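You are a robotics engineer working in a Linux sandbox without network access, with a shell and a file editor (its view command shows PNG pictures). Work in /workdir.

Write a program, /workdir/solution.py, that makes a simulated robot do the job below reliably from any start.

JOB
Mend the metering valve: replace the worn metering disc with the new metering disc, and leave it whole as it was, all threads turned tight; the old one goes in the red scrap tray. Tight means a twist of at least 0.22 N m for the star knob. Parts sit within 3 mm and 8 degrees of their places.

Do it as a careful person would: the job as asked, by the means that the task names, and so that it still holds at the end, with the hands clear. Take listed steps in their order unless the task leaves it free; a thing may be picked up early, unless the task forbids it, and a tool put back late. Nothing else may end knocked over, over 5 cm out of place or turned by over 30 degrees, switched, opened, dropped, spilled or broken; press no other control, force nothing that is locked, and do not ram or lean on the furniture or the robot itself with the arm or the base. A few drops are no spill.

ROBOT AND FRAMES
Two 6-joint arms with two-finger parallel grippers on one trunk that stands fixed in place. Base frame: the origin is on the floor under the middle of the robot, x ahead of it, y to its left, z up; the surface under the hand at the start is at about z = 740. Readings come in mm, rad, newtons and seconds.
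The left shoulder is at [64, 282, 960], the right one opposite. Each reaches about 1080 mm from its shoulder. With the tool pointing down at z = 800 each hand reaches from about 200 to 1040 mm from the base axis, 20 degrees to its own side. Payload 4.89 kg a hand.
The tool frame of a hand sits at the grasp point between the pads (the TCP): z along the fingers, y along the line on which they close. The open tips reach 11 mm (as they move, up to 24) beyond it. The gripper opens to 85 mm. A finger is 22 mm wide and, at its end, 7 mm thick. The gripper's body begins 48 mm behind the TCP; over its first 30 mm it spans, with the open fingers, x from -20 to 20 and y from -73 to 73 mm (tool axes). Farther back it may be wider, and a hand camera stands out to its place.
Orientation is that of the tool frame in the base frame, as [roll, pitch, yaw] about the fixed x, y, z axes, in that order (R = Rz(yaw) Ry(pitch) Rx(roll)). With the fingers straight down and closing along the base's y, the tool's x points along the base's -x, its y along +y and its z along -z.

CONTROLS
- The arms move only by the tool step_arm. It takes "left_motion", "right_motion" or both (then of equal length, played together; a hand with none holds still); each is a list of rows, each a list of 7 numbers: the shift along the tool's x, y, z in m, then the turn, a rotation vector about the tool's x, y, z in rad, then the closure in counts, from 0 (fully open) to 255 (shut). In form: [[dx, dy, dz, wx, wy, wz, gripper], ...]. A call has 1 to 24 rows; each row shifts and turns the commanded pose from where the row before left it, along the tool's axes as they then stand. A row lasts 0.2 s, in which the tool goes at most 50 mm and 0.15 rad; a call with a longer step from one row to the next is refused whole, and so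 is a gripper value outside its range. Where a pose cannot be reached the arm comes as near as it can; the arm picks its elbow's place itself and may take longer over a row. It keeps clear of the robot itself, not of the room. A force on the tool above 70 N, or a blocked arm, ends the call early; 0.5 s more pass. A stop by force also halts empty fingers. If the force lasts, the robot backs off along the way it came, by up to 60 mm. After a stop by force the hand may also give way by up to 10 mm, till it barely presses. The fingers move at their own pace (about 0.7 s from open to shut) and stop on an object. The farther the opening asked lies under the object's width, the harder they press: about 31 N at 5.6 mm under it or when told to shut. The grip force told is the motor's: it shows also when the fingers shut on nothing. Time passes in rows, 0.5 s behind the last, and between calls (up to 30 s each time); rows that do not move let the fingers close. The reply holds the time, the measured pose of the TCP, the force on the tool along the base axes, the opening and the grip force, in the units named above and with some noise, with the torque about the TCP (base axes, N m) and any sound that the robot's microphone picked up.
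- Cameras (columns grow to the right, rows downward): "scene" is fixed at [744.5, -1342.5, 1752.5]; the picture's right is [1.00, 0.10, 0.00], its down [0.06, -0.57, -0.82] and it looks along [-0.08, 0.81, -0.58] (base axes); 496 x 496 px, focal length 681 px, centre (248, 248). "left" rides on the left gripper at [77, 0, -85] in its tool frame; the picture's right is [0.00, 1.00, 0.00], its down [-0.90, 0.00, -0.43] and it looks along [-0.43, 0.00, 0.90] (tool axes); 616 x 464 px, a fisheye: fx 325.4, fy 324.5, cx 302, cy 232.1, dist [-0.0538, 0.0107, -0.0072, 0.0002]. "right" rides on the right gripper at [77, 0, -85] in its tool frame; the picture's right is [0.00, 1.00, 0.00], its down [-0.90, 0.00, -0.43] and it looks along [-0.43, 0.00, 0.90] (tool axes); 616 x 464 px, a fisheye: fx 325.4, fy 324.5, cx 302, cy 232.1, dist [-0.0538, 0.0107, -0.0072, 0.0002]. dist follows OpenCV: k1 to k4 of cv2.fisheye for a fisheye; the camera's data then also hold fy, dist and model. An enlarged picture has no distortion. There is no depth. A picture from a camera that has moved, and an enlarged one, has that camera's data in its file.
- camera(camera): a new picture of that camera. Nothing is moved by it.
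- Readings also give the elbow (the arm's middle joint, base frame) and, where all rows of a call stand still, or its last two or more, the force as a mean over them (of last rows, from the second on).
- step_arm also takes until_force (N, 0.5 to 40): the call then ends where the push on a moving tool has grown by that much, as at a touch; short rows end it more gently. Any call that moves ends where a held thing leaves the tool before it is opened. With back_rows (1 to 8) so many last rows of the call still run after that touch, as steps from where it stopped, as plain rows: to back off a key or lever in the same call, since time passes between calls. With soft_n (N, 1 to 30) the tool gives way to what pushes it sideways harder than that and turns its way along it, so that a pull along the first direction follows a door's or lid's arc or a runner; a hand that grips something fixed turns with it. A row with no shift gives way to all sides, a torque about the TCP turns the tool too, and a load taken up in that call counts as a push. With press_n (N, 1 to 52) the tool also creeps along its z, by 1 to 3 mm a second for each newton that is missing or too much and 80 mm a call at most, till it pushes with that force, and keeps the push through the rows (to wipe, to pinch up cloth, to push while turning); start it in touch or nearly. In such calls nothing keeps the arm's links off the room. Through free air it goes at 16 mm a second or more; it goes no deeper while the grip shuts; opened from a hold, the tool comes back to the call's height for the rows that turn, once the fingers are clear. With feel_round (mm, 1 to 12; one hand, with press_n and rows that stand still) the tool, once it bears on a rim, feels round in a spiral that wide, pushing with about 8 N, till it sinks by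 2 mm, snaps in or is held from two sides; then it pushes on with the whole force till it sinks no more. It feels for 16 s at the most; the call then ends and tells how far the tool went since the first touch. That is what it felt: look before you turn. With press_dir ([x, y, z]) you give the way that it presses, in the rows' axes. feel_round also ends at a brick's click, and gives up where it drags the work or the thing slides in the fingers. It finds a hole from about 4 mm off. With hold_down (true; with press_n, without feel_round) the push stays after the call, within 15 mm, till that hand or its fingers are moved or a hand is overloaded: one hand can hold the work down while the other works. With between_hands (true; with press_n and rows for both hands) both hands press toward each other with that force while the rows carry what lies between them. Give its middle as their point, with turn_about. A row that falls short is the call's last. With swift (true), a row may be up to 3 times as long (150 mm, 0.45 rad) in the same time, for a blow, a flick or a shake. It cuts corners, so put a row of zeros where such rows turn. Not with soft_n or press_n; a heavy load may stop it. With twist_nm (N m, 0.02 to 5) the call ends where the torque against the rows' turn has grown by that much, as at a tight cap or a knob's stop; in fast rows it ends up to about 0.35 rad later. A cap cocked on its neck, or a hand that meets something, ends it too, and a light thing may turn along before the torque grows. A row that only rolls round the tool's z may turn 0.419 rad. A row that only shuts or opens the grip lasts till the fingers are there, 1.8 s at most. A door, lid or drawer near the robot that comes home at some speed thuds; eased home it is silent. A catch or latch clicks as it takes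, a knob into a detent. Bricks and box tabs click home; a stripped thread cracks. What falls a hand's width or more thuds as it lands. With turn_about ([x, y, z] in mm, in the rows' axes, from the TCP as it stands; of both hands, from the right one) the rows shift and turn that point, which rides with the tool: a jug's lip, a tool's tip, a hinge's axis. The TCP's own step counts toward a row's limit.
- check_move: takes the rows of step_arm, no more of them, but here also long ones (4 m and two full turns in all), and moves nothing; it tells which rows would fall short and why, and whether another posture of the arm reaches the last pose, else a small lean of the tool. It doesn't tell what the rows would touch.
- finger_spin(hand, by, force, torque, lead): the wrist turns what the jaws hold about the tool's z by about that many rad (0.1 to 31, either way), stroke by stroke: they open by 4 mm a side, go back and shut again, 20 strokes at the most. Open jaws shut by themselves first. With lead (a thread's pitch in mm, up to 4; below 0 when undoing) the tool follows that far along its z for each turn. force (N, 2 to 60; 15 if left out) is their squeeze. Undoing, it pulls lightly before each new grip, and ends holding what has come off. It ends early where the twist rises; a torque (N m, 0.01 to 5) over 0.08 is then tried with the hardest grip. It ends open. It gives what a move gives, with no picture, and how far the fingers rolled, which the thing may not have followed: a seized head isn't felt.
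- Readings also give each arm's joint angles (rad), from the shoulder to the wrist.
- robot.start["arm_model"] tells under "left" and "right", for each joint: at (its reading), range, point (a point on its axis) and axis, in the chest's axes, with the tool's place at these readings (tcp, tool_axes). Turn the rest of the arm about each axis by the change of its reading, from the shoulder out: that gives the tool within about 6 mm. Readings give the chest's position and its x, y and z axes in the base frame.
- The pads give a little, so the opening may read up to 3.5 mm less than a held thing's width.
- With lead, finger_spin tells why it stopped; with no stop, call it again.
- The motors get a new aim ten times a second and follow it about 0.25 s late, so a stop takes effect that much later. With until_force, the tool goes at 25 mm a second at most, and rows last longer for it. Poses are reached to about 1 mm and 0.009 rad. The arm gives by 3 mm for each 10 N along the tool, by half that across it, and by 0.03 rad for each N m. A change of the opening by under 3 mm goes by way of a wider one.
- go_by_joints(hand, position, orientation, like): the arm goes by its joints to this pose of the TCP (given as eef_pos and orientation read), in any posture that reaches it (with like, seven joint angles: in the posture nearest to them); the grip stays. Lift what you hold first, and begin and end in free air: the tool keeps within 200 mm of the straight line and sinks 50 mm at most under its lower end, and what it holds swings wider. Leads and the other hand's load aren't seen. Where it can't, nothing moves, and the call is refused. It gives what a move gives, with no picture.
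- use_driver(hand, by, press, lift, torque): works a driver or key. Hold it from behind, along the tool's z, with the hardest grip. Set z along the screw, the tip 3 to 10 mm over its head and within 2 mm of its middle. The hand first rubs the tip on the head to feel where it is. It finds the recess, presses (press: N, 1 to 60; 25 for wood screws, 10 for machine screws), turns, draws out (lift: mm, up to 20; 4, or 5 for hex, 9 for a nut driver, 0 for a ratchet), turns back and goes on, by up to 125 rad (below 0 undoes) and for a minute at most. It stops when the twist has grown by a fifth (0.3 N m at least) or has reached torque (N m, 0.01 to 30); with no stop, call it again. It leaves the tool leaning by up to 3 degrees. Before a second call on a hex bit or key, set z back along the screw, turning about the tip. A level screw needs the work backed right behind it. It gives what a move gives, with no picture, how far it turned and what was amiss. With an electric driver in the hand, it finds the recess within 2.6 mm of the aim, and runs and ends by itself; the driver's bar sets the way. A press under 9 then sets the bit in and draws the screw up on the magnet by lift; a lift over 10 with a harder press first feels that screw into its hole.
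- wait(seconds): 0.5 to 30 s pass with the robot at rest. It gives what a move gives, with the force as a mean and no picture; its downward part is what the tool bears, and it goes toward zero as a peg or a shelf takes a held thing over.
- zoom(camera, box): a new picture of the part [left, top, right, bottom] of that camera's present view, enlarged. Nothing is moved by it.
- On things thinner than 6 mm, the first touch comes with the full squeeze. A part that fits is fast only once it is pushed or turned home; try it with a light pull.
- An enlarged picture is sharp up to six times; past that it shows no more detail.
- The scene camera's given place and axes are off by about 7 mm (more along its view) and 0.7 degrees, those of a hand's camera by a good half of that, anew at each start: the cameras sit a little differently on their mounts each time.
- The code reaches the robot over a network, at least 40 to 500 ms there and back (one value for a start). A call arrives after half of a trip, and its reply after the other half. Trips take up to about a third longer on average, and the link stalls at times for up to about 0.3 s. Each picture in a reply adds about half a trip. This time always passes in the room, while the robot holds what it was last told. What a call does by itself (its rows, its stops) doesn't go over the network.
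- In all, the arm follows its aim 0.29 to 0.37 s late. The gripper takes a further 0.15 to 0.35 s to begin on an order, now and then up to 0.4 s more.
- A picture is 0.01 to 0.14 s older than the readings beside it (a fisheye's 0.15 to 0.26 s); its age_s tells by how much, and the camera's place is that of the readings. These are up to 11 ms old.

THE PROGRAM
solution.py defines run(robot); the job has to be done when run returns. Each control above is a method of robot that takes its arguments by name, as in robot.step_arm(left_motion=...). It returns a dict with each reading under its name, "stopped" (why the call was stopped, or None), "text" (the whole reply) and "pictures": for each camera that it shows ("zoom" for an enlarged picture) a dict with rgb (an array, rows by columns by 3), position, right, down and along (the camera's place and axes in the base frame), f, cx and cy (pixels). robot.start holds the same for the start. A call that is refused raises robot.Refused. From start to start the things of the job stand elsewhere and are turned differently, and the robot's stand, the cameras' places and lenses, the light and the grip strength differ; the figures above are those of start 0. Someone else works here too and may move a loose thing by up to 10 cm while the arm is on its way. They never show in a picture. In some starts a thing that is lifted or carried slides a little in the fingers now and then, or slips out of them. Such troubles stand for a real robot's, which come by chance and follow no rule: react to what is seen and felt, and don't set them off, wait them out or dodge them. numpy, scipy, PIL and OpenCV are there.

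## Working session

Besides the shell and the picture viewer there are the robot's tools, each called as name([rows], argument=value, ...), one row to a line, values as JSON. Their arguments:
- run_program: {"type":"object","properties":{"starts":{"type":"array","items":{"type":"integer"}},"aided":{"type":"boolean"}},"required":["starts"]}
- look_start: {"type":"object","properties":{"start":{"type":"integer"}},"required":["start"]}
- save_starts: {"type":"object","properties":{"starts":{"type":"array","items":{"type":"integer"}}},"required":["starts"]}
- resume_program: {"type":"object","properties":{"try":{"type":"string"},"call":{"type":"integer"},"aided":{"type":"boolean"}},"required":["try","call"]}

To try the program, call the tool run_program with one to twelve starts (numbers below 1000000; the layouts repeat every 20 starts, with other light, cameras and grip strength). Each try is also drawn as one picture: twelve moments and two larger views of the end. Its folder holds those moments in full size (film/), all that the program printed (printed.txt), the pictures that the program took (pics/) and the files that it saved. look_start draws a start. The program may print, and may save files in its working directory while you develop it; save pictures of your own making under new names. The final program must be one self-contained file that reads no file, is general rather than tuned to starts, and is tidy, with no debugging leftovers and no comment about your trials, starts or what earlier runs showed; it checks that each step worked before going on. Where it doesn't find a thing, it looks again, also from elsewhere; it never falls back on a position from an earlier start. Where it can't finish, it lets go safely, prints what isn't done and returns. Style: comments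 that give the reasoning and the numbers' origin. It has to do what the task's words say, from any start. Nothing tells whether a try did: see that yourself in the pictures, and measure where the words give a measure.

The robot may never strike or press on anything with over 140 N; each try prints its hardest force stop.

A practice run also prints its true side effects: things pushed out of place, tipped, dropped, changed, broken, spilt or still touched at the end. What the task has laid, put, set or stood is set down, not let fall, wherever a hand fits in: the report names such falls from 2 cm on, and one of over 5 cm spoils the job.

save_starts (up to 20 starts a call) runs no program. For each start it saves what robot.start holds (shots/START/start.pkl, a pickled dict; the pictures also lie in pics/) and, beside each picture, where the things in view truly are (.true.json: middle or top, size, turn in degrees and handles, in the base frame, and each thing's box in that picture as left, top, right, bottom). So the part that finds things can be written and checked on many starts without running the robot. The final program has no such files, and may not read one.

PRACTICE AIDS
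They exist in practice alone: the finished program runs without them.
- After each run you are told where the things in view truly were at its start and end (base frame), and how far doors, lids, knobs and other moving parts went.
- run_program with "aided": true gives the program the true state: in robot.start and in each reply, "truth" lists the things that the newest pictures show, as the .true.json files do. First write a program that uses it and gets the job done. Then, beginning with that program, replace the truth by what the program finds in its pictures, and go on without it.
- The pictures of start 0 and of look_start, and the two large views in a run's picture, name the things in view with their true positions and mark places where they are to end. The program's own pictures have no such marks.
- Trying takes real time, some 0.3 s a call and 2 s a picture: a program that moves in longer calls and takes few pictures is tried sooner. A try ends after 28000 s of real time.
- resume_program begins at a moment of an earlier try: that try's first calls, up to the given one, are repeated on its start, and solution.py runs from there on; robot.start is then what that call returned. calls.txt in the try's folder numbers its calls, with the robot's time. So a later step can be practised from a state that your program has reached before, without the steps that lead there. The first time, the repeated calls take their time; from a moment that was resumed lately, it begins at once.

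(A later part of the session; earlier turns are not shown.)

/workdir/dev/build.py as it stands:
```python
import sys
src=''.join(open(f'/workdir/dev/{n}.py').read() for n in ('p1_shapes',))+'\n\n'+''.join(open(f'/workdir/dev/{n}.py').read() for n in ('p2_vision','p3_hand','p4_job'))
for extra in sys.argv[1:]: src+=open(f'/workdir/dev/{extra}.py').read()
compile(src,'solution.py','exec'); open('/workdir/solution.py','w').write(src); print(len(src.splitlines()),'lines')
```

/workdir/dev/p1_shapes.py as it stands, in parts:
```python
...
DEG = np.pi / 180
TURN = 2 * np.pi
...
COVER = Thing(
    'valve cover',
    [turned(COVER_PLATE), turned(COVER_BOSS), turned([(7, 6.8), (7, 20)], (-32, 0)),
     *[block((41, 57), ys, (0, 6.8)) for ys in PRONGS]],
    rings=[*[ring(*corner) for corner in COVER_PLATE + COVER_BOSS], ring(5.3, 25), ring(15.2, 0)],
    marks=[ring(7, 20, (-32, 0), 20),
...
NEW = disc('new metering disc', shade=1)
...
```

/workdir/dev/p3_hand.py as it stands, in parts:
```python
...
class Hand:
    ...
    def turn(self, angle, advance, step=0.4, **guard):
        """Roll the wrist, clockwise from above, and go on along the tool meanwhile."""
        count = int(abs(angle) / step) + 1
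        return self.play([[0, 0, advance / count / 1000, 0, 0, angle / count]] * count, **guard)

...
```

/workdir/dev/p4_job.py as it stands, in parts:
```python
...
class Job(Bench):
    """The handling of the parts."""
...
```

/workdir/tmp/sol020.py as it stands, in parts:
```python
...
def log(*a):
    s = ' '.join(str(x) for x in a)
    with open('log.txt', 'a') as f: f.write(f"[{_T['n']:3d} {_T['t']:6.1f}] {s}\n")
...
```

```bash
cd /workdir && sed -n 298,360p dev/p4_job.py; cat dev/hooks.py; cat dev/faults.py; cat dev/drops.py; cat dev/edit.py
```

```text
            ('see that the worn disc is still in the tray', WORN, self.lies_in_tray, self.discard)]

    def work(self):
        self.survey()
        while self.steps:
            self.bring(*self.steps[0][1:])
            self.steps.pop(0)

    def bring(self, part, has_arrived, put):
        mishap, fell = None, False
        for _ in range(ATTEMPTS):
            try:
                self.get_clear()
                if isinstance(mishap, OutOfReach):
                    self.change_hands()
                    self.forget(part)
                if isinstance(mishap, Blocked):
                    self.review()
                mishap = None
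                # A part that fell into its final place is still set down there properly.
                if has_arrived(part, self.find(part)) and not (fell and put != self.lay_aside):
                    return
                self.grip(part)
                put()
                fell = False
            except Mishap as error:
                print(f'{str(error).capitalize()}; trying again.')
                mishap = error
                if isinstance(error, Slip):
                    self.last_seen[part] = np.append(self.hand.pose[:2, 3], self.table)
                    fell = True
        raise Unfinished(f'{ATTEMPTS} attempts did not bring the {part.name} to its place')

    def get_clear(self):
        """After a mishap: set down what is still held, and back away."""
        hand = self.hand
        if hand.hold and self.height_on_stud(hand.load[hand.hold.part]) is None:
            try:
                self.lay_aside()
            except Slip:
                raise
            except Mishap:
                hand.feel(-UP * HIGH, 4)  # onto whatever is below
        if hand.asked_opening < OPEN:
            self.let_go()

    def change_hands(self):
        self.rest(self.hand)
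        self.hand, self.spare = self.spare, self.hand
        next(self.overviews(), None)
        self.calibrate()

    # Whether a part has arrived.

    def lies_aside(self, part, frame):
        gap = gaps(without(self.scene, part), placed(frame, part.skin)).min()
        return tilt_of(frame) < 5 * DEG and frame[2, 3] < self.table + 4 and gap > 20

    def lies_in_tray(self, part, frame):
        skin = placed(inv(self.find(TRAY)) @ frame, part.skin)
        return (abs(skin[:, :2]) < TRAY_INSIDE + 2).all() and skin[:, 2].min() < TRAY_FLOOR + 4

    def is_seated(self, part, frame):


# ---- development hooks (never in the final build) ----
import pickle as _pk, time as _tm, traceback as _tb, os as _os
_LOG = []; _REC = []; _T = {'t': 0, 'truth': {}, 'n': 0, 'v': 0}
_say = print; _CAP = 1300
def log(*a):
    s = ' '.join(str(x) for x in a)
    with open('log.txt', 'a') as f: f.write(f"[{_T['n']:3d} {_T['t']:6.1f}] {s}\n")
def print(*a):
    log('PRINT', *a); _say(f"[{_T['n']}]", *a)
def _f(x, n=1): return str(np.round(np.asarray(x, float), n).tolist()).replace(' ', '')
def _p(F): return f"{_f(F[:3,3])} tilt {tilt_of(F)/DEG:.1f} yaw {yaw_of(F)/DEG:.1f}"
_NAMES = {'scrap tray': 'red scrap tray', 'leaflet': 'valve leaflet'}
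def _truth(th):
    t = _T['truth'].get(_NAMES.get(th.name, th.name))
    return f" | true c {t.get('centre')} z {t.get('foot_top_z')} tilt {t.get('tilt')} yaw {t.get('yaw')}" if t else ''
class _Spy:
    def __init__(s, robot): s._r = robot; s.start = robot.start; s.Refused = robot.Refused; _REC.append(('start', None, s._pack(robot.start)))
    def _pack(s, r):
        r = dict(r)
        if r.get('pictures'):
            r['pictures'] = {k: {**p, 'rgb': cv2.imencode('.png', np.asarray(p['rgb']))[1]} for k, p in r['pictures'].items()}
        return r
    def __getattr__(s, name):
        def call(**k):
            if _T['t'] - _T.setdefault('t0', s.start['t']) > _CAP or _tm.time() - _T.setdefault('r0', _tm.time()) > 2.2 * _CAP: raise RuntimeError('dev cap')
            r = getattr(s._r, name)(**k); _T['n'] += 1; _T['t'] = r.get('t', _T['t']); _REC.append((name, k, s._pack(r)))
            t = r.get('truth')
            if t:
                t = t.get('things', t) if isinstance(t, dict) else t
                _T['truth'].update({x['name']: x for x in t})
            if name == 'step_arm':
                side = 'left' if 'left_motion' in k else 'right'; rows = k[side + '_motion']
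                g = {a: b for a, b in k.items() if 'motion' not in a}
                extra = [l for l in r['text'].split('\n') if l.startswith(('heard', 'stops so far'))]
                log(f"    {side[0]} {len(rows):2d}r c{rows[-1][6]} {g or ''} p{_f(r[side+'_eef_pos'])} q6 {r[side+'_joint angles'][-1]:.2f} w{r[side+'_grip_width']} f{_f(r.get(side+'_mean force', r[side+'_ft_force']))} tq{_f(r[side+'_wrist_torque'],2)}", (r['stopped'] or '')[:90], *extra)
            elif name == 'check_move' and 'fall short' in r['text']: log('    check:', r['text'][:170].replace('\n', ' '))
            return r
        return call
def _draw(view, th, fr, others):
    im = view.rgb.copy(); e = view.seen_edges(th.edges, fr, {**others, th: fr}); miss = view.match(e, fr)[1]
    for (u, v), m in zip(view.pixels(placed(fr, e[:, :3])), miss): cv2.circle(im, (int(u * 16), int(v * 16)), 20, (0, 255, 0) if m < 0.8 else (255, 0, 255), -1, cv2.LINE_AA, 4)
    return im
def _wrap_fit(name, get):
    fn = globals()[name]
    def w(*a, **k):
        t0 = _tm.time(); _T['depth'] = _T.get('depth', 0) + 1
        try: fit = fn(*a, **k)
        finally: _T['depth'] -= 1
        th, views, others = get(*a)
        if _T['depth'] == 0 or name in ('fit_lying', 'fit_on_stud'):
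            tag = ''
            if _T['depth'] == 0:
                _T['v'] += 1; tag = f"fit{_T['v']:03d}"; _os.makedirs('fits', exist_ok=True)
                cv2.imwrite(f'fits/{tag}.jpg', np.hstack([_draw(v, th, fit.pose, others) for v in views])[..., ::-1])
            log(' ' * _T['depth'], name, tag, th.name, f'{fit.score:.2f}', _p(fit.pose), f'mid {_f(placed(fit.pose, th.middle))}', f'{_tm.time()-t0:.1f}s', _truth(th))
        return fit
    globals()[name] = w
_wrap_fit('fit_loose', lambda th, foot, views, others, *a: (th, views, others))
_wrap_fit('fit_standing', lambda th, foot, views, others, *a: (th, views, others))
_wrap_fit('fit_lying', lambda th, foot, views, others, *a: (th, views, others))
_wrap_fit('fit_on_stud', lambda th, views, others: (th, views, others))
_wrap_fit('best_fit', lambda th, fr, views, others, *a: (th, views, others))
_wrap_fit('fit_held', lambda th, e, tool, view, others: (th, [view], others))
_wrap_fit('fit_valve', lambda r, view, m: (VALVE, [view], m))
_wrap_fit('fit_leaflet', lambda view, o: (LEAFLET, [view], o))
def _wrap(cls, name, after=None):
    fn = getattr(cls, name)
    def w(self, *a, **k):
        log('>', name, *[x.name for x in a if isinstance(x, Thing)])
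        r = fn(self, *a, **k)
        if after: log('<', name, after(self, r))
        return r
    setattr(cls, name, w)
for _n in ('survey', 'search', 'find', 'bring', 'get_clear', 'change_hands', 'review', 'let_go', 'lift', 'set_down', 'lay_aside', 'discard', 'put_on_stud', 'unscrew', 'fasten', 'tighten'):
    if hasattr(Job, _n): _wrap(Job, _n)
_h = lambda s, r: f"hold {_f(s.hand.hold.pose[:3,3])} axis {_f(s.hand.hold.pose[:3,2],3)} grip {s.hand.hold.grip.width} tool tilt {tilt_of(s.hand.pose@FLIP)/DEG:.0f}"
_wrap(Job, 'grip', _h); _wrap(Job, 'measure_hold', _h)
_wrap(Job, 'calibrate', lambda s, r: f"{s.hand.side} mount {_f(s.hand.mount[:3,3])} {_f(turn_of(s.hand.mount)/DEG,2)} valve {_p(s.valve)}")
_wrap(Job, 'slide_down', lambda s, r: f"{r} part at {_f(placed(inv(s.valve), s.hand.load[s.hand.hold.part][:3,3]))}")
_wrap(Job, 'nudge', lambda s, r: f'{r:.3f} w {s.hand.opening}')
_run = run
def run(robot):
    t0 = _tm.time()
    try: _run(_Spy(robot))
    except Exception: log(_tb.format_exc()); _say(_tb.format_exc()[-900:])
    _pk.dump(_REC, open('rec.pkl', 'wb')); _say(f"calls {_T['n']} sim {_T['t']:.0f}s real {_tm.time()-t0:.0f}s")


# ---- forced faults (dev only) ----
_F = {'n': {}}
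_grip = Job.grip
def _g(self, part):
    step = 7 - len(self.steps); _F['n'][step] = _F['n'].get(step, 0) + 1
    pick = int(abs(self.hand.robot.start['left_eef_pos'][0]) * 10) % 6
    if _F['n'][step] == 1 and step == pick: raise OutOfReach('FORCED out of reach')
    if _F['n'][step] == 1 and step == (pick + 2) % 6: raise Blocked('FORCED block')
    return _grip(self, part)
Job.grip = _g


# ---- forced drops and undo-twist test (dev only) ----
_CAP = 2100
_D = {'armed': False, 'first': True}
_bring = Job.bring
def _b(self, part, *a):
    _D['armed'] = True
    _D.setdefault('rng', np.random.default_rng(int(abs(self.hand.robot.start['left_eef_pos'][0]) * 1000 + abs(self.hand.robot.start['right_eef_pos'][1]) * 10)))
    return _bring(self, part, *a)
Job.bring = _b
_play = Hand.play
def _pl(self, rows, **guard):
    far = sum(norm(r[:3]) for r in rows) > 0.09
    if not (_D['armed'] and self.hold and far and not guard): return _play(self, rows, **guard)
    _D['armed'] = False; rows = rows[:MAX_ROWS]
    k = int(_D['rng'].integers(0, max(1, len(rows) - 4)))
    m = self.motion(rows); key = next(iter(m))
    for r in m[key][k:]: r[6] = round(255 * (1 - (self.opening + 12) / OPEN))
    log('FORCED DROP', self.hold.part.name, 'row', k, 'of', len(rows))
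    self.read(self.robot.step_arm(**m)); self.told_opening = -1
    return _play(self, [STILL] * 3)
Hand.play = _pl
def _undo(self):
    tw = []
    for _ in range(9):
        self.hand.turn(-3 * DEG, 0); tw.append(round(float(self.hand.twist), 2))
    print('undo twists', tw)
_unscrew = Job.unscrew
def _u(self):
    return _unscrew(self)
Job.unscrew = _u
_work = Job.work
def _w(self):
    _work(self); self.grip(KNOB); _undo(self); self.let_go()

def sub(f,a,b,n=1):
    s=open(f).read(); assert s.count(a)>=1,(f,a); open(f,'w').write(s.replace(a,b,n))
def between(f,a,b,new):
    s=open(f).read(); i=s.index(a); j=s.index(b,i); open(f,'w').write(s[:i]+new+s[j:])
p1,p2,p3,p4=[f'/workdir/dev/{n}.py' for n in ('p1_shapes','p2_vision','p3_hand','p4_job')]
```

```bash
cd /workdir && cat dev/p1_shapes.py
```

```text
"""Replace the worn metering disc of a metering valve and close the valve again.

Each thing is known by its shape and found by laying its edges over a hand camera's pictures.
Each step is one loop: look where the part is, stop if it is where it belongs, else grip it and
take it there. So a part that was moved, slid in the fingers or fell is simply found anew.
Lengths are in mm and angles in rad; a pose is a 4x4 matrix, in the base frame unless said.
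"""
import functools
import itertools
from collections import defaultdict, namedtuple

import cv2
import numpy as np
from numpy.linalg import inv, norm
from scipy import ndimage
from scipy.optimize import least_squares
from scipy.spatial import ConvexHull
from scipy.spatial.transform import Rotation

UP = np.array([0.0, 0.0, 1.0])
DEG = np.pi / 180
TURN = 2 * np.pi
TABLE = 740  # the table's height as the task gives it; the calibration checks it


class Mishap(Exception):
    """A step went wrong in a way that a new look and a new attempt may mend."""


class Slip(Mishap):
    """The held part has left the fingers."""


class Blocked(Mishap):
    """The fingers met something where there should be room."""


class Stuck(Mishap):
    """The held part does not go down the stud."""


class OutOfReach(Mishap):
    """This arm has no clear way to the pose that is needed."""


class Unfinished(Exception):
    """The job cannot go on."""


# ---------------------------------------------------------------------------------------- poses

def pose(position=(0, 0, 0), turn=(0, 0, 0)):
    frame = np.eye(4)
    frame[:3, :3] = Rotation.from_rotvec(turn).as_matrix()
    frame[:3, 3] = position
    return frame


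FLIP = pose(turn=(0, np.pi, 0))  # the tool with its fingers down, closing along y


def standing(position, yaw):
    return pose(position, UP * yaw)


def fingers_down(position, yaw, lean=0.0):
    """A tool pose; a lean above zero tips the fingers away from the hand camera's side."""
    return standing(position, yaw) @ FLIP @ pose(turn=(0, -lean, 0))


def placed(frame, points):
    return np.asarray(points, float) @ frame[:3, :3].T + frame[:3, 3]


def raised(frame, by):
    return pose(UP * by) @ frame


def turn_of(frame):
    return Rotation.from_matrix(frame[:3, :3]).as_rotvec()


def yaw_of(frame):
    return np.arctan2(frame[1, 0], frame[0, 0])


def tilt_of(frame):
    return np.arccos(np.clip(frame[2, 2], -1, 1))


def wrapped(angle, period=TURN):
    return (angle + period / 2) % period - period / 2


def swing_and_yaw(tool):
    """A tool's attitude as a turn about the vertical, followed by a swing out of it."""
    swing = np.cross(tool[:3, 2], UP) / np.sinc(tilt_of(tool @ FLIP) / np.pi)
    return swing, yaw_of(pose(turn=-swing) @ tool @ FLIP)


def span(half, step):
    return step * np.arange(-round(half / step), round(half / step) + 1)


def grid(*axes):
    return np.stack(np.meshgrid(*axes, indexing='ij'), -1).reshape(-1, len(axes)).astype(float)


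# --------------------------------------------------------------------------------------- shapes

def ring(radius, z, centre=(0, 0), count=None):
    """A level circle as rows of point and direction."""
    count = count or int(np.clip(2 * radius, 8, 48))
    angle = np.arange(count) * TURN / count
    cos, sin, zero = np.cos(angle), np.sin(angle), np.zeros(count)
    return np.column_stack([centre[0] + radius * cos, centre[1] + radius * sin, zero + z,
                            -sin, cos, zero])


def line(start, end, spacing):
    """A straight edge as rows of point and direction."""
    way = np.subtract(end, start)
    count = max(2, round(norm(way) / spacing))
    points = start + np.outer((np.arange(count) + 0.5) / count, way)
    return np.hstack([points, np.tile(way / norm(way), (count, 1))])


def outline(corners, spacing):
    corners = np.asarray(corners, float)
    return np.vstack([line(a, b, spacing) for a, b in zip(corners, np.roll(corners, 1, 0))])


def oblong(xs, ys, z):
    return [(xs[0], ys[0], z), (xs[1], ys[0], z), (xs[1], ys[1], z), (xs[0], ys[1], z)]


class Solid:
    """A convex body: its faces' planes, and points on its skin at about the given spacing."""

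    def __init__(self, corners, spacing=5):
        corners = np.asarray(corners, float)
        self.corners = corners
        self.planes = np.unique(ConvexHull(corners).equations.round(6), axis=0)
        low, high = corners.min(0), corners.max(0)
        points = grid(*[np.linspace(a, b, int((b - a) / spacing) + 2) for a, b in zip(low, high)])
        gap = self.gap(points)
        self.skin = np.vstack([corners, points[(gap < 0.01) & (gap > -spacing / 2)]])
        self.middle, self.radius = (low + high) / 2, norm(high - low) / 2

    def gap(self, points):
        """Distance of the points (a little less off an edge); below zero inside."""
        return (points @ self.planes[:, :3].T + self.planes[:, 3]).max(-1)

    def hides(self, points, eye):
        """Whether it stands between eye and points; shrunk by 0.2 so its own edges show."""
        near = points @ self.planes[:, :3].T + self.planes[:, 3] + 0.2
        far = self.planes[:, :3] @ eye + self.planes[:, 3] + 0.2
        crossing = near / np.where(near == far, 1e-9, near - far)
        enters = np.where(near > far, crossing, 0).max(1)
        leaves = np.where(near <= far, crossing, 1).min(1)
        return np.maximum(enters, 0) < np.minimum(leaves, 1)


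def block(xs, ys, zs, spacing=5):
    return Solid(grid(xs, ys, zs), spacing)


def turned(profile, centre=(0, 0)):
    """A round body from the (radius, z) corners of its profile."""
    return Solid(np.vstack([ring(radius, z, centre)[:, :3] for radius, z in profile]))


def tube(radii, zs):
    """A round wall, in twelve convex pieces."""
    corners = np.array([ring(radius, z, count=12)[:, :3] for radius, z in grid(radii, zs)])
    return [Solid(corners[:, [k - 1, k]].reshape(-1, 3)) for k in range(12)]


# Colours as ratios, so that the light's strength drops out. The blue has b/r 1.5 to 3, the brown
# g/b about 1.7, the red r/g 1.6 and more; a camera's cast changes these by about a twentieth.
def blue(r, g, b):
    return b > 1.35 * r


def brown(r, g, b):
    return (g > 1.2 * b) & (r > g)


def red(r, g, b):
    return (r > 1.4 * g) & (g < 1.3 * b)


def colourless(r, g, b):
    return np.maximum(r, b) < 1.3 * np.minimum(r, b) + 8


# Where to grip: the point between the pads, the width there, and the step in which the pads'
# line may be turned about the part's axis. Only a part's first grip fits into the valve.
Grip = namedtuple('Grip', 'centre width step')


class Thing:
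    """A shape in its own frame: the origin under its axis, z up.

    rings: edges that stay the same as it spins; marks: the others, which repeat after period;
    shade: +1 or -1 if it is lighter or darker than the table; seat: its height in the valve;
    wall: points round the foot and round the top of a side on which it can lie.
    """

    def __init__(self, name, solids, rings=(), marks=(), period=TURN, colour=colourless, shade=0,
                 grips=(), seat=None, wall=None):
        self.name, self.solids, self.period, self.wall = name, solids, period, wall
        self.colour, self.shade, self.grips, self.seat = colour, shade, grips, seat
        self.rings = np.vstack([np.empty((0, 6)), *rings])
        self.edges = np.vstack([self.rings, *marks])
        self.skin = np.vstack([solid.skin for solid in solids])
        self.core = solids[0].middle + 0.75 * (solids[0].skin - solids[0].middle)
        self.height = self.skin[:, 2].max()
        self.middle = UP * self.height / 2
        self.radius = norm(self.skin[:, :2], axis=1).max()

    def flanks(self, eye):
        """The two lines along its wall that bound its outline; they count the more, the more it
        is seen from the side, where all other edges run one way and would match any stripes."""
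        if self.wall is None:
            return []
        feet, tops = self.wall
        bearing = np.angle((feet[:, :2] - eye[:2]) @ [1, 1j] / (-eye[:2] @ [1, 1j]))
        spacing = 0.2 * (norm(eye) / norm(eye[:2])) ** 4
        return [line(feet[k], tops[k], spacing) for k in (bearing.argmin(), bearing.argmax())]


# All sizes below were measured on enlarged pictures from several sides, to about 0.3 mm.
# The valve's x axis points from the stud to the guide pin, away from its label.
STUD_TOP = 95
PITCH = 1.25       # of the stud's M8 thread
THREAD_START = 84.5  # height of the knob's foot where it meets the thread: six turns over its seat

VALVE = Thing(
    'valve',
    [block((-60, 65), (-74.5, 74.5), (0, 10), 10), turned([(42, 10), (42, 36)]),
     *tube((33, 43), (36, 50)), turned([(5, 36), (4, STUD_TOP)]),
     turned([(3, 10), (3, 66)], (50, 0)), block((-8, 8), (-70, -40), (10, 36))],
    rings=[ring(41.2, 52), ring(32, 52), ring(3, STUD_TOP)],
    marks=[outline(oblong((-59.5, 64.3), (-74, 74), 10), 5),
           outline(oblong((-58.2, -46), (-50, 50), 10), 4), ring(2, 66, (50, 0)),
           *[ring(4.6, 11, screw) for screw in grid((-47.7, 53.3), (-63, 63))]],
    colour=blue)

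COVER_PLATE = [(42, 0.5), (42, 6), (41.2, 6.8)]
COVER_BOSS = [(22, 6.8), (22, 24), (21, 25)]
PRONGS = [(-8.8, -3.9), (3.9, 8.8)]
COVER = Thing(
    'valve cover',
    [turned(COVER_PLATE), turned(COVER_BOSS), turned([(7, 6.8), (7, 20)], (-32, 0)),
     *[block((41, 57), ys, (0, 6.8)) for ys in PRONGS]],
    rings=[*[ring(*corner) for corner in COVER_PLATE + COVER_BOSS], ring(5.3, 25), ring(15.2, 0)],
    marks=[ring(7, 20, (-32, 0), 20),
           *[outline(oblong((42, 57), ys, z), 2.5) for ys in PRONGS for z in (0, 6.8)]],
    colour=blue, seat=52,
    grips=[Grip((0, 0, 16), 44, 15 * DEG), Grip((50, 0, 3.4), 17.6, np.pi)])


def star(z):
    """The knob's six points and the six notches between them."""
    return np.where(np.arange(12)[:, None] % 2, ring(16.1, z, count=12),
                    ring(20.1, z, count=12))[:, :3]


KNOB = Thing(
    'star knob',
    [turned([(17.4, 7), (17.4, 21)]), turned([(9.5, 0), (9.5, 7)]),
     *[Solid(np.vstack([star(z)[[k - 1, k, k + 1]] for z in (7, 21)])) for k in range(0, 12, 2)]],
    rings=[ring(4.4, 21, count=12), ring(4.4, 0, count=12), ring(9.5, 0.3)],
    marks=[outline(star(21), 2), outline(star(7), 2)],
    period=60 * DEG, shade=-1, seat=77, wall=(star(8), star(20)),
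    grips=[Grip((0, 0, 14), 39, 30 * DEG)])

# The valve as it stands at first; the knob may point any way, so only its round edges count.
CLOSED_VALVE = Thing(
    'valve',
    VALVE.solids + [Solid(solid.corners + UP * part.seat)
                    for part in (COVER, KNOB) for solid in part.solids[:3]],
    marks=[VALVE.edges, COVER.edges + [0, 0, COVER.seat, 0, 0, 0],
           KNOB.rings + [0, 0, KNOB.seat, 0, 0, 0]],
    colour=blue)

DISC_FLANGE = [(29.2, 0), (30, 0.8), (30, 13.2), (29.2, 14)]
DISC_HUB = [(14, 14), (14, 31), (13, 32)]


def disc(name, **looks):
    return Thing(
        name, [turned(DISC_FLANGE), turned(DISC_HUB)],
        rings=[*[ring(*corner) for corner in DISC_FLANGE + DISC_HUB], ring(5.3, 32), ring(5.3, 0)],
        marks=[ring(3.5, 14.3, pocket[:2]) for pocket in ring(22.2, 0, count=8)],
        period=45 * DEG, seat=36, wall=[ring(30, z)[:, :3] for z in (1, 13)],
        grips=[Grip((0, 0, 23), 28, 15 * DEG), Grip((0, 0, 7), 60, 15 * DEG)], **looks)


NEW = disc('new metering disc', shade=1)
WORN = disc('worn metering disc', colour=brown)

TRAY_FLOOR = 4
TRAY_INSIDE = np.array([52, 62])  # half of the inner width and length
TRAY = Thing(
    'scrap tray',
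    [block((-55, 55), (-65, 65), (0, TRAY_FLOOR), 10),
     *[block((52 * side, 54.5 * side), (-64, 64), (0, 22), 10) for side in (-1, 1)],
     *[block((-54, 54), (62 * side, 64.5 * side), (0, 22), 10) for side in (-1, 1)]],
    marks=[outline(oblong((-52, 52), (-62, 62), 22), 6),
           outline(oblong((-54.5, 54.5), (-64.5, 64.5), 22), 6)],
    period=np.pi, colour=red)


def on_board(corners):
    """From (height on the board, sideways, 0) to the leaflet's frame: it leans back by 30 deg."""
    return placed(pose((0, 0, 4), (0, -60 * DEG, 0)), corners)


# Only an obstacle: an A3 board on a stand, found by its rim, its grid and its one dark square.
LEAFLET = Thing(
    'leaflet',
    [Solid(np.vstack([on_board(oblong((0, 300), (-210, 210), 0)),
                      oblong((0, 190), (-210, 210), 0)]), 30)],
    marks=[outline(on_board(oblong(heights, sides, 0)), 12) for heights, sides in [
        ((0, 300), (-210, 210)), ((139, 268), (-200, 200)), ((8, 268), (-67, 67)),
        ((14, 117), (-196, -73))]])


def tip_reach(opening):
    """How far the finger tips stand beyond the TCP: they swing on links of 57 mm."""
    return 24 - 57 + np.sqrt(57 ** 2 - ((opening - 12) / 2) ** 2)


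@functools.lru_cache(None)
def gripper(opening):
    """Pads, finger links and body in the tool frame, with a little to spare behind the pads."""
    tip, half = tip_reach(opening), opening / 2
    solids = [block((-38, 38), (-45, 45), (-240, -62), 20)]
    for side in (-1, 1):
        def level(x, inner, outer, z):
            return oblong((-x, x), (side * inner, side * outer), z)
        solids += [
            Solid(level(11, half, half + 7.5, tip) + level(11, half, half + 17, tip - 38), 4),
            Solid(level(15, half, half + 27, tip - 36) + level(20, 10, half + 33, -78), 10)]
    return Thing('gripper', solids)


# The hand camera and the box opposite it, with 10 mm to spare; they take room but hide nothing.
FITTINGS = np.vstack([block((40, 105), (-28, 28), (-130, -65), 15).skin,
                      block((-65, -38), (-35, 35), (-160, -75), 15).skin])


def without(scene, thing):
    """A scene is a dict from thing to pose. The valve in it also gives the table's height."""
    return {other: frame for other, frame in scene.items() if other is not thing}


def gaps(scene, points, limit=100):
    """Each point's distance from the nearest thing, up to limit; below zero inside."""
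    least = np.full(len(points), float(limit))
    for thing, frame in scene.items():
        local = placed(inv(frame), points)
        for solid in thing.solids:
            near = norm(local - solid.middle, axis=1) < solid.radius + limit
            least[near] = np.minimum(least[near], solid.gap(local[near]))
    return least


def clearance(scene, points, limit=30):
    """The points' least distance from the things and the table, up to limit."""
    return min(gaps(scene, points, limit).min(), points[:, 2].min() - scene[VALVE][2, 3])


def in_sight(scene, points, eye):
    """Which points no thing hides from the eye."""
    seen = np.ones(len(points), bool)
    for thing, frame in scene.items():
        local, local_eye = placed(inv(frame), points), placed(inv(frame), eye)
        for solid in thing.solids:
            seen[seen] = ~solid.hides(local[seen], local_eye)
    return seen
```

```bash
cd /workdir && cat dev/p2_vision.py
```

```text
# --------------------------------------------------------------------------------------- seeing

DIRECTIONS = 12  # an edge is only matched with one that runs the same way within about 20 degrees


def camera_pose(picture):
    frame = pose(picture['position'])
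    frame[:3, :3] = np.column_stack([picture['right'], picture['down'], picture['along']])
    return frame


def project(picture, camera, points):
    """Pixels of points, for a fisheye picture or an enlarged one."""
    x, y, z = np.moveaxis(placed(inv(camera), points), -1, 0)
    if picture.get('model') == 'fisheye':
        off_axis = np.hypot(x, y) + 1e-9
        angle = np.minimum(np.arctan2(off_axis, z), 1.4)  # the polynomial folds back beyond
        scale = angle * np.polyval([*picture['dist'][::-1], 1], angle ** 2) / off_axis
    else:
        scale = 1 / np.maximum(z, 1)
    return np.stack([picture['cx'] + picture['f'] * scale * x,
                     picture['cy'] + picture.get('fy', picture['f']) * scale * y], -1)


def find_edges(rgb):
    """Edge points to a fraction of a pixel, and the angles of their normals."""
    # The square root evens out contrast between light and shade.
    image = cv2.GaussianBlur(np.sqrt(rgb.astype(np.float32) + 10), (0, 0), 1.0)
    dx, dy = cv2.Sobel(image, -1, 1, 0, scale=1 / 8), cv2.Sobel(image, -1, 0, 1, scale=1 / 8)
    xx, yy, xy = (dx * dx).sum(2), (dy * dy).sum(2), (dx * dy).sum(2)
    angle = np.arctan2(2 * xy, xx - yy) / 2
    strength = np.sqrt((xx + yy + np.hypot(xx - yy, 2 * xy)) / 2)
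    row, column = np.indices(strength.shape, np.float32)
    cos, sin = np.cos(angle), np.sin(angle)
    ahead = cv2.remap(strength, column + cos, row + sin, cv2.INTER_LINEAR)
    behind = cv2.remap(strength, column - cos, row - sin, cv2.INTER_LINEAR)
    # Soft shadows stay under 0.2 and real outlines over 0.4; grain may ask for more.
    peak = (strength > ahead) & (strength >= behind)
    peak &= strength > max(0.28, 4 * np.median(strength))
    shift = (behind - ahead)[peak] / (ahead + behind - 2 * strength)[peak] / 2
    points = np.column_stack([column[peak] + shift * cos[peak], row[peak] + shift * sin[peak]])
    return points, angle[peak]


class View:
    """A hand camera's picture, with a table of the nearest edge for each pixel and direction."""

    def __init__(self, picture, hand):
        self.picture, self.hand = picture, hand
        self.rgb = np.asarray(picture['rgb'])
        self.size = np.array(self.rgb.shape[1::-1])
        self.fingers = {gripper(round(hand.opening)): hand.pose}
        self.edges, angles = find_edges(self.rgb)
        self.nearest = np.full((DIRECTIONS, *self.rgb.shape), -1e3, np.float32)[..., :2]
        for direction, table in enumerate(self.nearest):
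            alike = abs(wrapped(angles - direction * np.pi / DIRECTIONS, np.pi)) < 20 * DEG
            if alike.any():
                row, column = self.cells(self.edges[alike])
                table[row, column] = self.edges[alike]
                table[:] = table[tuple(ndimage.distance_transform_edt(
                    table[..., 0] < -999, return_distances=False, return_indices=True))]

    @property
    def camera(self):
        return camera_pose(self.picture) @ self.hand.mount

    def pixels(self, points):
        return project(self.picture, self.camera, points)

    def cells(self, pixels):
        column, row = np.moveaxis(np.clip(pixels.round().astype(int), 0, self.size - 1), -1, 0)
        return row, column

    def inside(self, pixels):
        return ((pixels > 3) & (pixels < self.size - 4)).all(-1)

    def colours(self, points):
        """Red, green and blue where the points appear."""
        return self.rgb[self.cells(self.pixels(points))].T.astype(np.float32)

    def shows(self, points, scene):
        """Which points lie in the picture with neither the fingers nor the scene in the way."""
        seen = self.inside(self.pixels(points))
        seen[seen] = in_sight({**scene, **self.fingers}, points[seen], self.camera[:3, 3])
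        return seen

    def seen_edges(self, edges, frame, scene):
        return edges[self.shows(placed(frame, edges[:, :3]), scene)]

    def match(self, edges, frame, shifts=0.0):
        """For each edge point: the nearest like edge, its distance in mm, and the normal in mm
        per pixel."""
        points = placed(frame, edges[:, :3]) + shifts
        pixels = self.pixels(points)
        along = self.pixels(points + edges[:, 3:] @ frame[:3, :3].T) - pixels
        angle = np.arctan2(along[..., 0], -along[..., 1])
        direction = (angle * DIRECTIONS / np.pi).round().astype(int) % DIRECTIONS
        found = self.nearest[(direction, *self.cells(pixels))]
        scale = norm(points - self.camera[:3, 3], axis=-1) / self.picture['f']
        # The first pixel is free: edge points are a pixel apart.
        miss = np.where(self.inside(pixels), np.maximum(norm(found - pixels, axis=-1) - 1, 0), 1e3)
        return found, miss * scale, np.stack([np.cos(angle), np.sin(angle)], -1) * scale[..., None]


def sweep(thing, frames, shifts, views, blur, edges=None):
    """Each frame at the shift where its edges fit best, best first.

    shifts: an array, or a function that gives one for a frame; blur: the miss that is forgiven.
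    """
    edges = thing.edges if edges is None else edges
    results = []
    for frame in frames:
        tried = shifts(frame) if callable(shifts) else shifts
        score = np.zeros(len(tried))
        for view in views:
            seen = view.seen_edges(edges, frame, {thing: frame})
            seen = seen[::len(seen) // 150 + 1]
            miss = view.match(seen, frame, tried[:, None])[1]
            score += np.exp(-(miss / blur) ** 2).sum(1) / (len(seen) + 5)
        results.append((score.max(), pose(tried[score.argmax()]) @ frame))
    return [frame for _, frame in sorted(results, key=lambda result: -result[0])]


# How far a fit may stray from its start, along and about the thing's own x, y and z.
ON_TABLE = np.array([10, 10, 0.3, 0.003, 0.003, 0.3])
ON_STUD = np.array([0.7, 0.7, 5, 0.02, 0.02, 0.3])
LEVEL = np.array([10, 10, 10, 0.01, 0.01, 0.3])
FREE = np.array([10, 10, 10, 0.2, 0.2, 0.3])

# A right fit scores 0.9 to 1, or 0.6 to 0.9 for large things and from afar.
Fit = namedtuple('Fit', 'score pose')
SURE, SEEN = 0.9, 0.55


def pass_mark(thing):
    """A wrong fit stays under 0.5; of a small part that may lie any way up, under 0.6."""
    return 0.7 if thing.grips else SEEN


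def best(fits):
    return max(fits, key=lambda fit: fit.score)


def refine(thing, start, views, others, slack, widths=(3, 2, 1.5, 1, 0.7, 0.5, 0.5)):
    """Pull the thing's edges onto those of the views, matching ever more narrowly."""
    def frame_at(change):
        return start @ pose(change[:3], change[3:])

    def errors(change):
        return np.concatenate([
            ((view.pixels(placed(frame_at(change), edges[:, :3])) - found) * normals).sum(1)
            for view, edges, found, normals in pairs])

    change = np.zeros(6)
    for width in widths:
        frame, pairs = frame_at(change), []
        for view in views:
            edges = view.seen_edges(thing.edges, frame, {**others, thing: frame})
            found, miss, normals = view.match(edges, frame)
            pairs.append((view, edges[miss < width], found[miss < width], normals[miss < width]))
        slope = np.column_stack([(errors(change + nudge) - errors(change)) / 1e-4
                                 for nudge in 1e-4 * np.eye(6)])
        for _ in range(4):
            error = errors(change)
            weighted = slope.T / (1 + (2.5 * error / width) ** 2)
            change -= np.linalg.solve(weighted @ slope + np.diag(1 / slack ** 2),
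                                      weighted @ error + change / slack ** 2)
    return frame_at(change)


def agreement(thing, frame, view, others):
    """0 to 1: the share of the thing's visible edges that the view shows, less if hardly any of
    them can be seen."""
    flanks = thing.flanks(placed(inv(frame), view.camera[:3, 3]))
    edges = view.seen_edges(np.vstack([thing.edges, *flanks]), frame, {**others, thing: frame})
    _, miss, normals = view.match(edges, frame)
    normals = normals[miss < 0.8] / norm(normals[miss < 0.8], axis=1, keepdims=True)
    # Edges that all run one way match any straight line. A right fit has 25 or more points
    # that run across its main direction.
    across = np.linalg.eigvalsh(normals.T @ normals)[0]
    return len(normals) / max(len(edges), len(thing.edges) / 5) * min(1, across / 12)


def likeness(thing, frame, view, others):
    """0 to 1: whether the view has the thing's colour there; two fifths of it suffice."""
    core = placed(frame, thing.core)
    core = core[view.shows(core, others)]
    return min(1, 2.5 * thing.colour(*view.colours(core)).mean()) if len(core) > 10 else 1


def best_fit(thing, frames, views, others, slack, resting=False, by_colour=True):
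    """The best of these starts after refining. Glare bleaches a thing from some sides, so one
    view of its colour will do, and none is needed where the thing is known to be."""
    fits = []
    for frame in frames:
        frame = refine(thing, frame, views, others, slack)
        score = np.mean([agreement(thing, frame, view, others) for view in views])
        if by_colour:
            score *= max(likeness(thing, frame, view, others) for view in views)
        if resting:
            # It neither floats nor sinks in, as far as a view tells: to 3 % of the distance.
            doubt = 0.03 * norm(views[0].camera[:3, 3] - frame[:3, 3])
            score /= 1 + (clearance(others, placed(frame, thing.skin)) / doubt) ** 4
        fits.append(Fit(score, frame))
    return best(fits)


def spins(thing, frame, step):
    return [frame @ pose(turn=UP * angle) for angle in np.arange(0, thing.period - 1e-6, step)]


def nudged(frames, half, step):
    return [frame @ pose(turn=UP * angle) for frame in frames for angle in span(half, step)]


def fit_standing(thing, foot, views, others, reach=32, slack=ON_TABLE):
    """The thing standing upright at the height of foot and within reach of it."""
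    step = 4 / thing.radius  # moves the outermost edge by 4 mm
    frames = sweep(thing, spins(thing, pose(foot), 2 * step),
                   grid(span(reach, 4), span(reach, 4), [0]), views, 4)
    frames = sweep(thing, nudged(frames[:4], step, step / 2),
                   grid(span(4, 1), span(4, 1), [0]), views, 1.5)
    return best_fit(thing, frames[:3], views, others, slack)


def fit_on_stud(part, views, others):
    """The part anywhere between its seat and the stud's top."""
    heights = np.arange(-2, STUD_TOP - part.seat, 1.5)
    frames = sweep(part, spins(part, raised(others[VALVE], part.seat), 2 / part.radius),
                   grid([0], [0], heights), views, 1.5)
    return best_fit(part, frames[:4], views, others, ON_STUD)


def fit_lying(part, foot, views, others, reach):
    """The part in any attitude within reach of foot, on the table or on other things."""
    # The height of what it may lie on. Thin things such as the stud cannot carry it.
    cell, levels = 5, np.arange(0, 80, 3)
    axis = span(reach + 70, cell)
    solid = gaps(others, foot + grid(axis, axis, levels), 0) < -1
    ground = (solid.reshape(len(axis), len(axis), -1) * (levels + 2)).max(2)
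    ground = np.maximum(*[ndimage.grey_opening(ground, size) for size in ((1, 3), (3, 1))])
    shifts = grid(span(reach, cell), span(reach, cell))

    def lowered(frame):
        skin = placed(frame, part.skin[::5]) - foot
        cells = ((shifts[:, None] + skin[:, :2] - axis[0]) / cell).round().astype(int)
        return np.column_stack([shifts, (ground[cells[..., 0], cells[..., 1]] - skin[:, 2]).max(1)])

    # First the axis, from the round edges (for the knob: a circle between points and notches).
    rings = np.vstack([part.rings, *([ring(18, 7), ring(18, 21)] if part is KNOB else [])])
    frames = [standing(foot, yaw) @ pose(turn=(0, tilt, 0)) @ pose(-part.middle)
              for tilt in np.linspace(0, np.pi, 13)
              for yaw in np.linspace(0, TURN, 1 + round(23 * np.sin(tilt)), endpoint=False)]
    frames = sweep(part, frames, lowered, views, 3.5, rings)
    near = grid(*[span(3, 1.5)] * 3)
    frames = [sweep(part, spins(part, refine(part, frame, views, others, FREE, (5, 4, 3)),
                                4 / part.radius), near, views, 2)[0] for frame in frames[:12]]
    return best_fit(part, frames, views, others, FREE, resting=True)


def fit_loose(thing, foot, views, others, reach=32):
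    """The thing near foot. The likely poses are tried first, as they are much quicker to try."""
    fit = fit_standing(thing, foot, views, others, reach)
    if not thing.grips:
        return fit
    # Set free, the fit of a knob that lies on its back sinks into the table and is found out.
    fits = [best_fit(thing, [fit.pose], views, others, FREE, resting=True)]
    if norm(foot - others[VALVE][:3, 3]) < reach + 20:
        fits.append(fit_on_stud(thing, views, others))
    if best(fits).score < SURE:
        fits.append(fit_lying(thing, foot, views, others, reach))
    return best(fits)


def fit_valve(rough, view, mounted):
    """The valve as one view of a camera that is not yet calibrated shows it."""
    frames = sweep(VALVE, nudged([rough], 0.04, 0.04),
                   grid(span(20, 2), span(20, 2), span(12, 4)), [view], 2.5)
    frames = sweep(VALVE, nudged(frames[:1], 0.02, 0.01),
                   grid(span(2, 0.7), span(2, 0.7), span(4, 1.3)), [view], 1)
    others = {part: frames[0] @ inv(rough) @ frame for part, frame in mounted.items()}
    return best_fit(VALVE, frames[:2], [view], others, LEVEL)


def fit_leaflet(view, others):
    """The leaflet, which stands somewhere behind the valve and faces the same way."""
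    valve = others[VALVE]
    frames = sweep(LEAFLET, nudged([valve @ pose((200, 0, 0))], 36 * DEG, 3 * DEG),
                   grid(span(160, 10), span(260, 10), [0]) @ valve[:3, :3].T, [view], 9)
    frames = sweep(LEAFLET, nudged(frames[:4], 2 * DEG, DEG),
                   grid(span(9, 3), span(9, 3), [0]), [view], 3)
    return best_fit(LEAFLET, frames[:3], [view], others, LEVEL, by_colour=False)


def fit_held(part, expected, tool, view, others):
    """The part in the fingers, where it may have slid between the pads and turned about them."""
    tips = tool @ pose((0, 0, 15))
    frames = [tips @ pose(turn=(0, angle, 0)) @ inv(tips) @ expected for angle in span(0.3, 0.06)]
    slides = grid(span(7.5, 1.5), span(1, 1), np.arange(-4.5, 15, 1.5)) @ tool[:3, :3].T
    frames = nudged(sweep(part, frames, slides, [view], 2)[:3], 0.5, 2 / part.radius)
    frames = sweep(part, frames, grid(*[span(2, 1)] * 3), [view], 1.2)
    return best_fit(part, [expected, *frames[:4]], [view], others, FREE * 0.3, by_colour=False)


def colour_mask(thing, r, g, b, window):
    """1 where pixels may belong to the thing. Black and white are told from the grey table by
    their brightness against the median over a window well wider than the thing."""
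    mask = thing.colour(r, g, b)
    if thing.shade:
        ground = cv2.medianBlur(g.astype(np.uint8), min(window, 254) | 1) + 1.0
        mask &= g > 1.1 * ground if thing.shade > 0 else g < 0.7 * ground
    return mask.astype(np.float32)


def likely_spots(thing, view, centre, lookalikes):
    """Places on the table around centre where the view has a patch of the thing's colour and
    size, likeliest first. Things that look alike are left out."""
    cell, axis = 4, span(460, 4)
    places = centre + grid(axis, axis, [0])
    colours = view.colours(places + UP * 15).reshape(3, len(axis), -1)
    mask = colour_mask(thing, *colours, 160 // cell)
    mask *= view.shows(places + UP * 5, lookalikes).reshape(mask.shape)
    # A patch counts by how far it stands out from its surroundings; glare spreads wide.
    inner, outer = (ndimage.gaussian_filter(mask, share * thing.radius / cell)
                    for share in (0.5, 1.5))
    patch = inner - outer
    peaks = (patch == ndimage.maximum_filter(patch, int(2 * thing.radius / cell))) & (patch > 0.15)
    return places[peaks.ravel()][np.argsort(-patch[peaks])][:8]


def calibration(views, fits):
    """The camera's offset on its mount, and the valve's pose, that make single fits agree.

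    Each fit says where the valve appears in one view. The offset (some 4 mm and 0.4 degrees)
    turns with the hand and the valve does not, which tells the two apart. Also gives the
    remaining error in pixels.
    """
    points = VALVE.edges[::8, :3]
    seen = [view.pixels(placed(fit, points)) for view, fit in zip(views, fits)]
    first = standing(fits[0][:3, 3], yaw_of(fits[0]))

    def unpack(x):
        return pose(x[:3], x[3:6] / 100), first @ standing(x[6:9], x[9] / 100)

    def errors(x, trust):
        mount, valve = unpack(x)
        return np.append([
            project(view.picture, camera_pose(view.picture) @ mount, placed(valve, points)) - pixels
            for view, pixels in zip(views, seen)], trust * (valve[2, 3] - TABLE))

    result = least_squares(errors, np.zeros(10), args=(0,))
    # All views look down, so they tell the height only to about 3 mm. Where the table's stated
    # height lies within that, it is the better figure.
    if abs(unpack(result.x)[1][2, 3] - TABLE) < 4:
        result = least_squares(errors, result.x, args=(100,))
    return (*unpack(result.x), np.sqrt(np.mean(result.fun ** 2)))
```

```bash
cd /workdir && cat > dev/stuck.py <<'EOF'


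# ---- forced stuck cover over a turned disc (dev only) ----
_S = {'cover': 0, 'disc': 0}
_slide = Job.slide_down
def _sd(self, depth):
    part = self.hand.hold.part
    if part is COVER and _S['cover'] == 0:
        _S['cover'] = 1; log('FORCED STUCK'); return False
    r = _slide(self, depth)
    if part is NEW and _S['disc'] == 0 and r:
        _S['disc'] = 1; log('FORCED TURN'); self.hand.turn(13 * DEG, 0)
    return r
Job.slide_down = _sd
_seated = Job.is_seated
def _is(self, part, frame):
    if part is NEW and _S['disc'] == 1 and _S['cover'] == 0: return True
    return _seated(self, part, frame)
Job.is_seated = _is
EOF
python dev/build.py hooks stuck
```

```text
1665 lines
```

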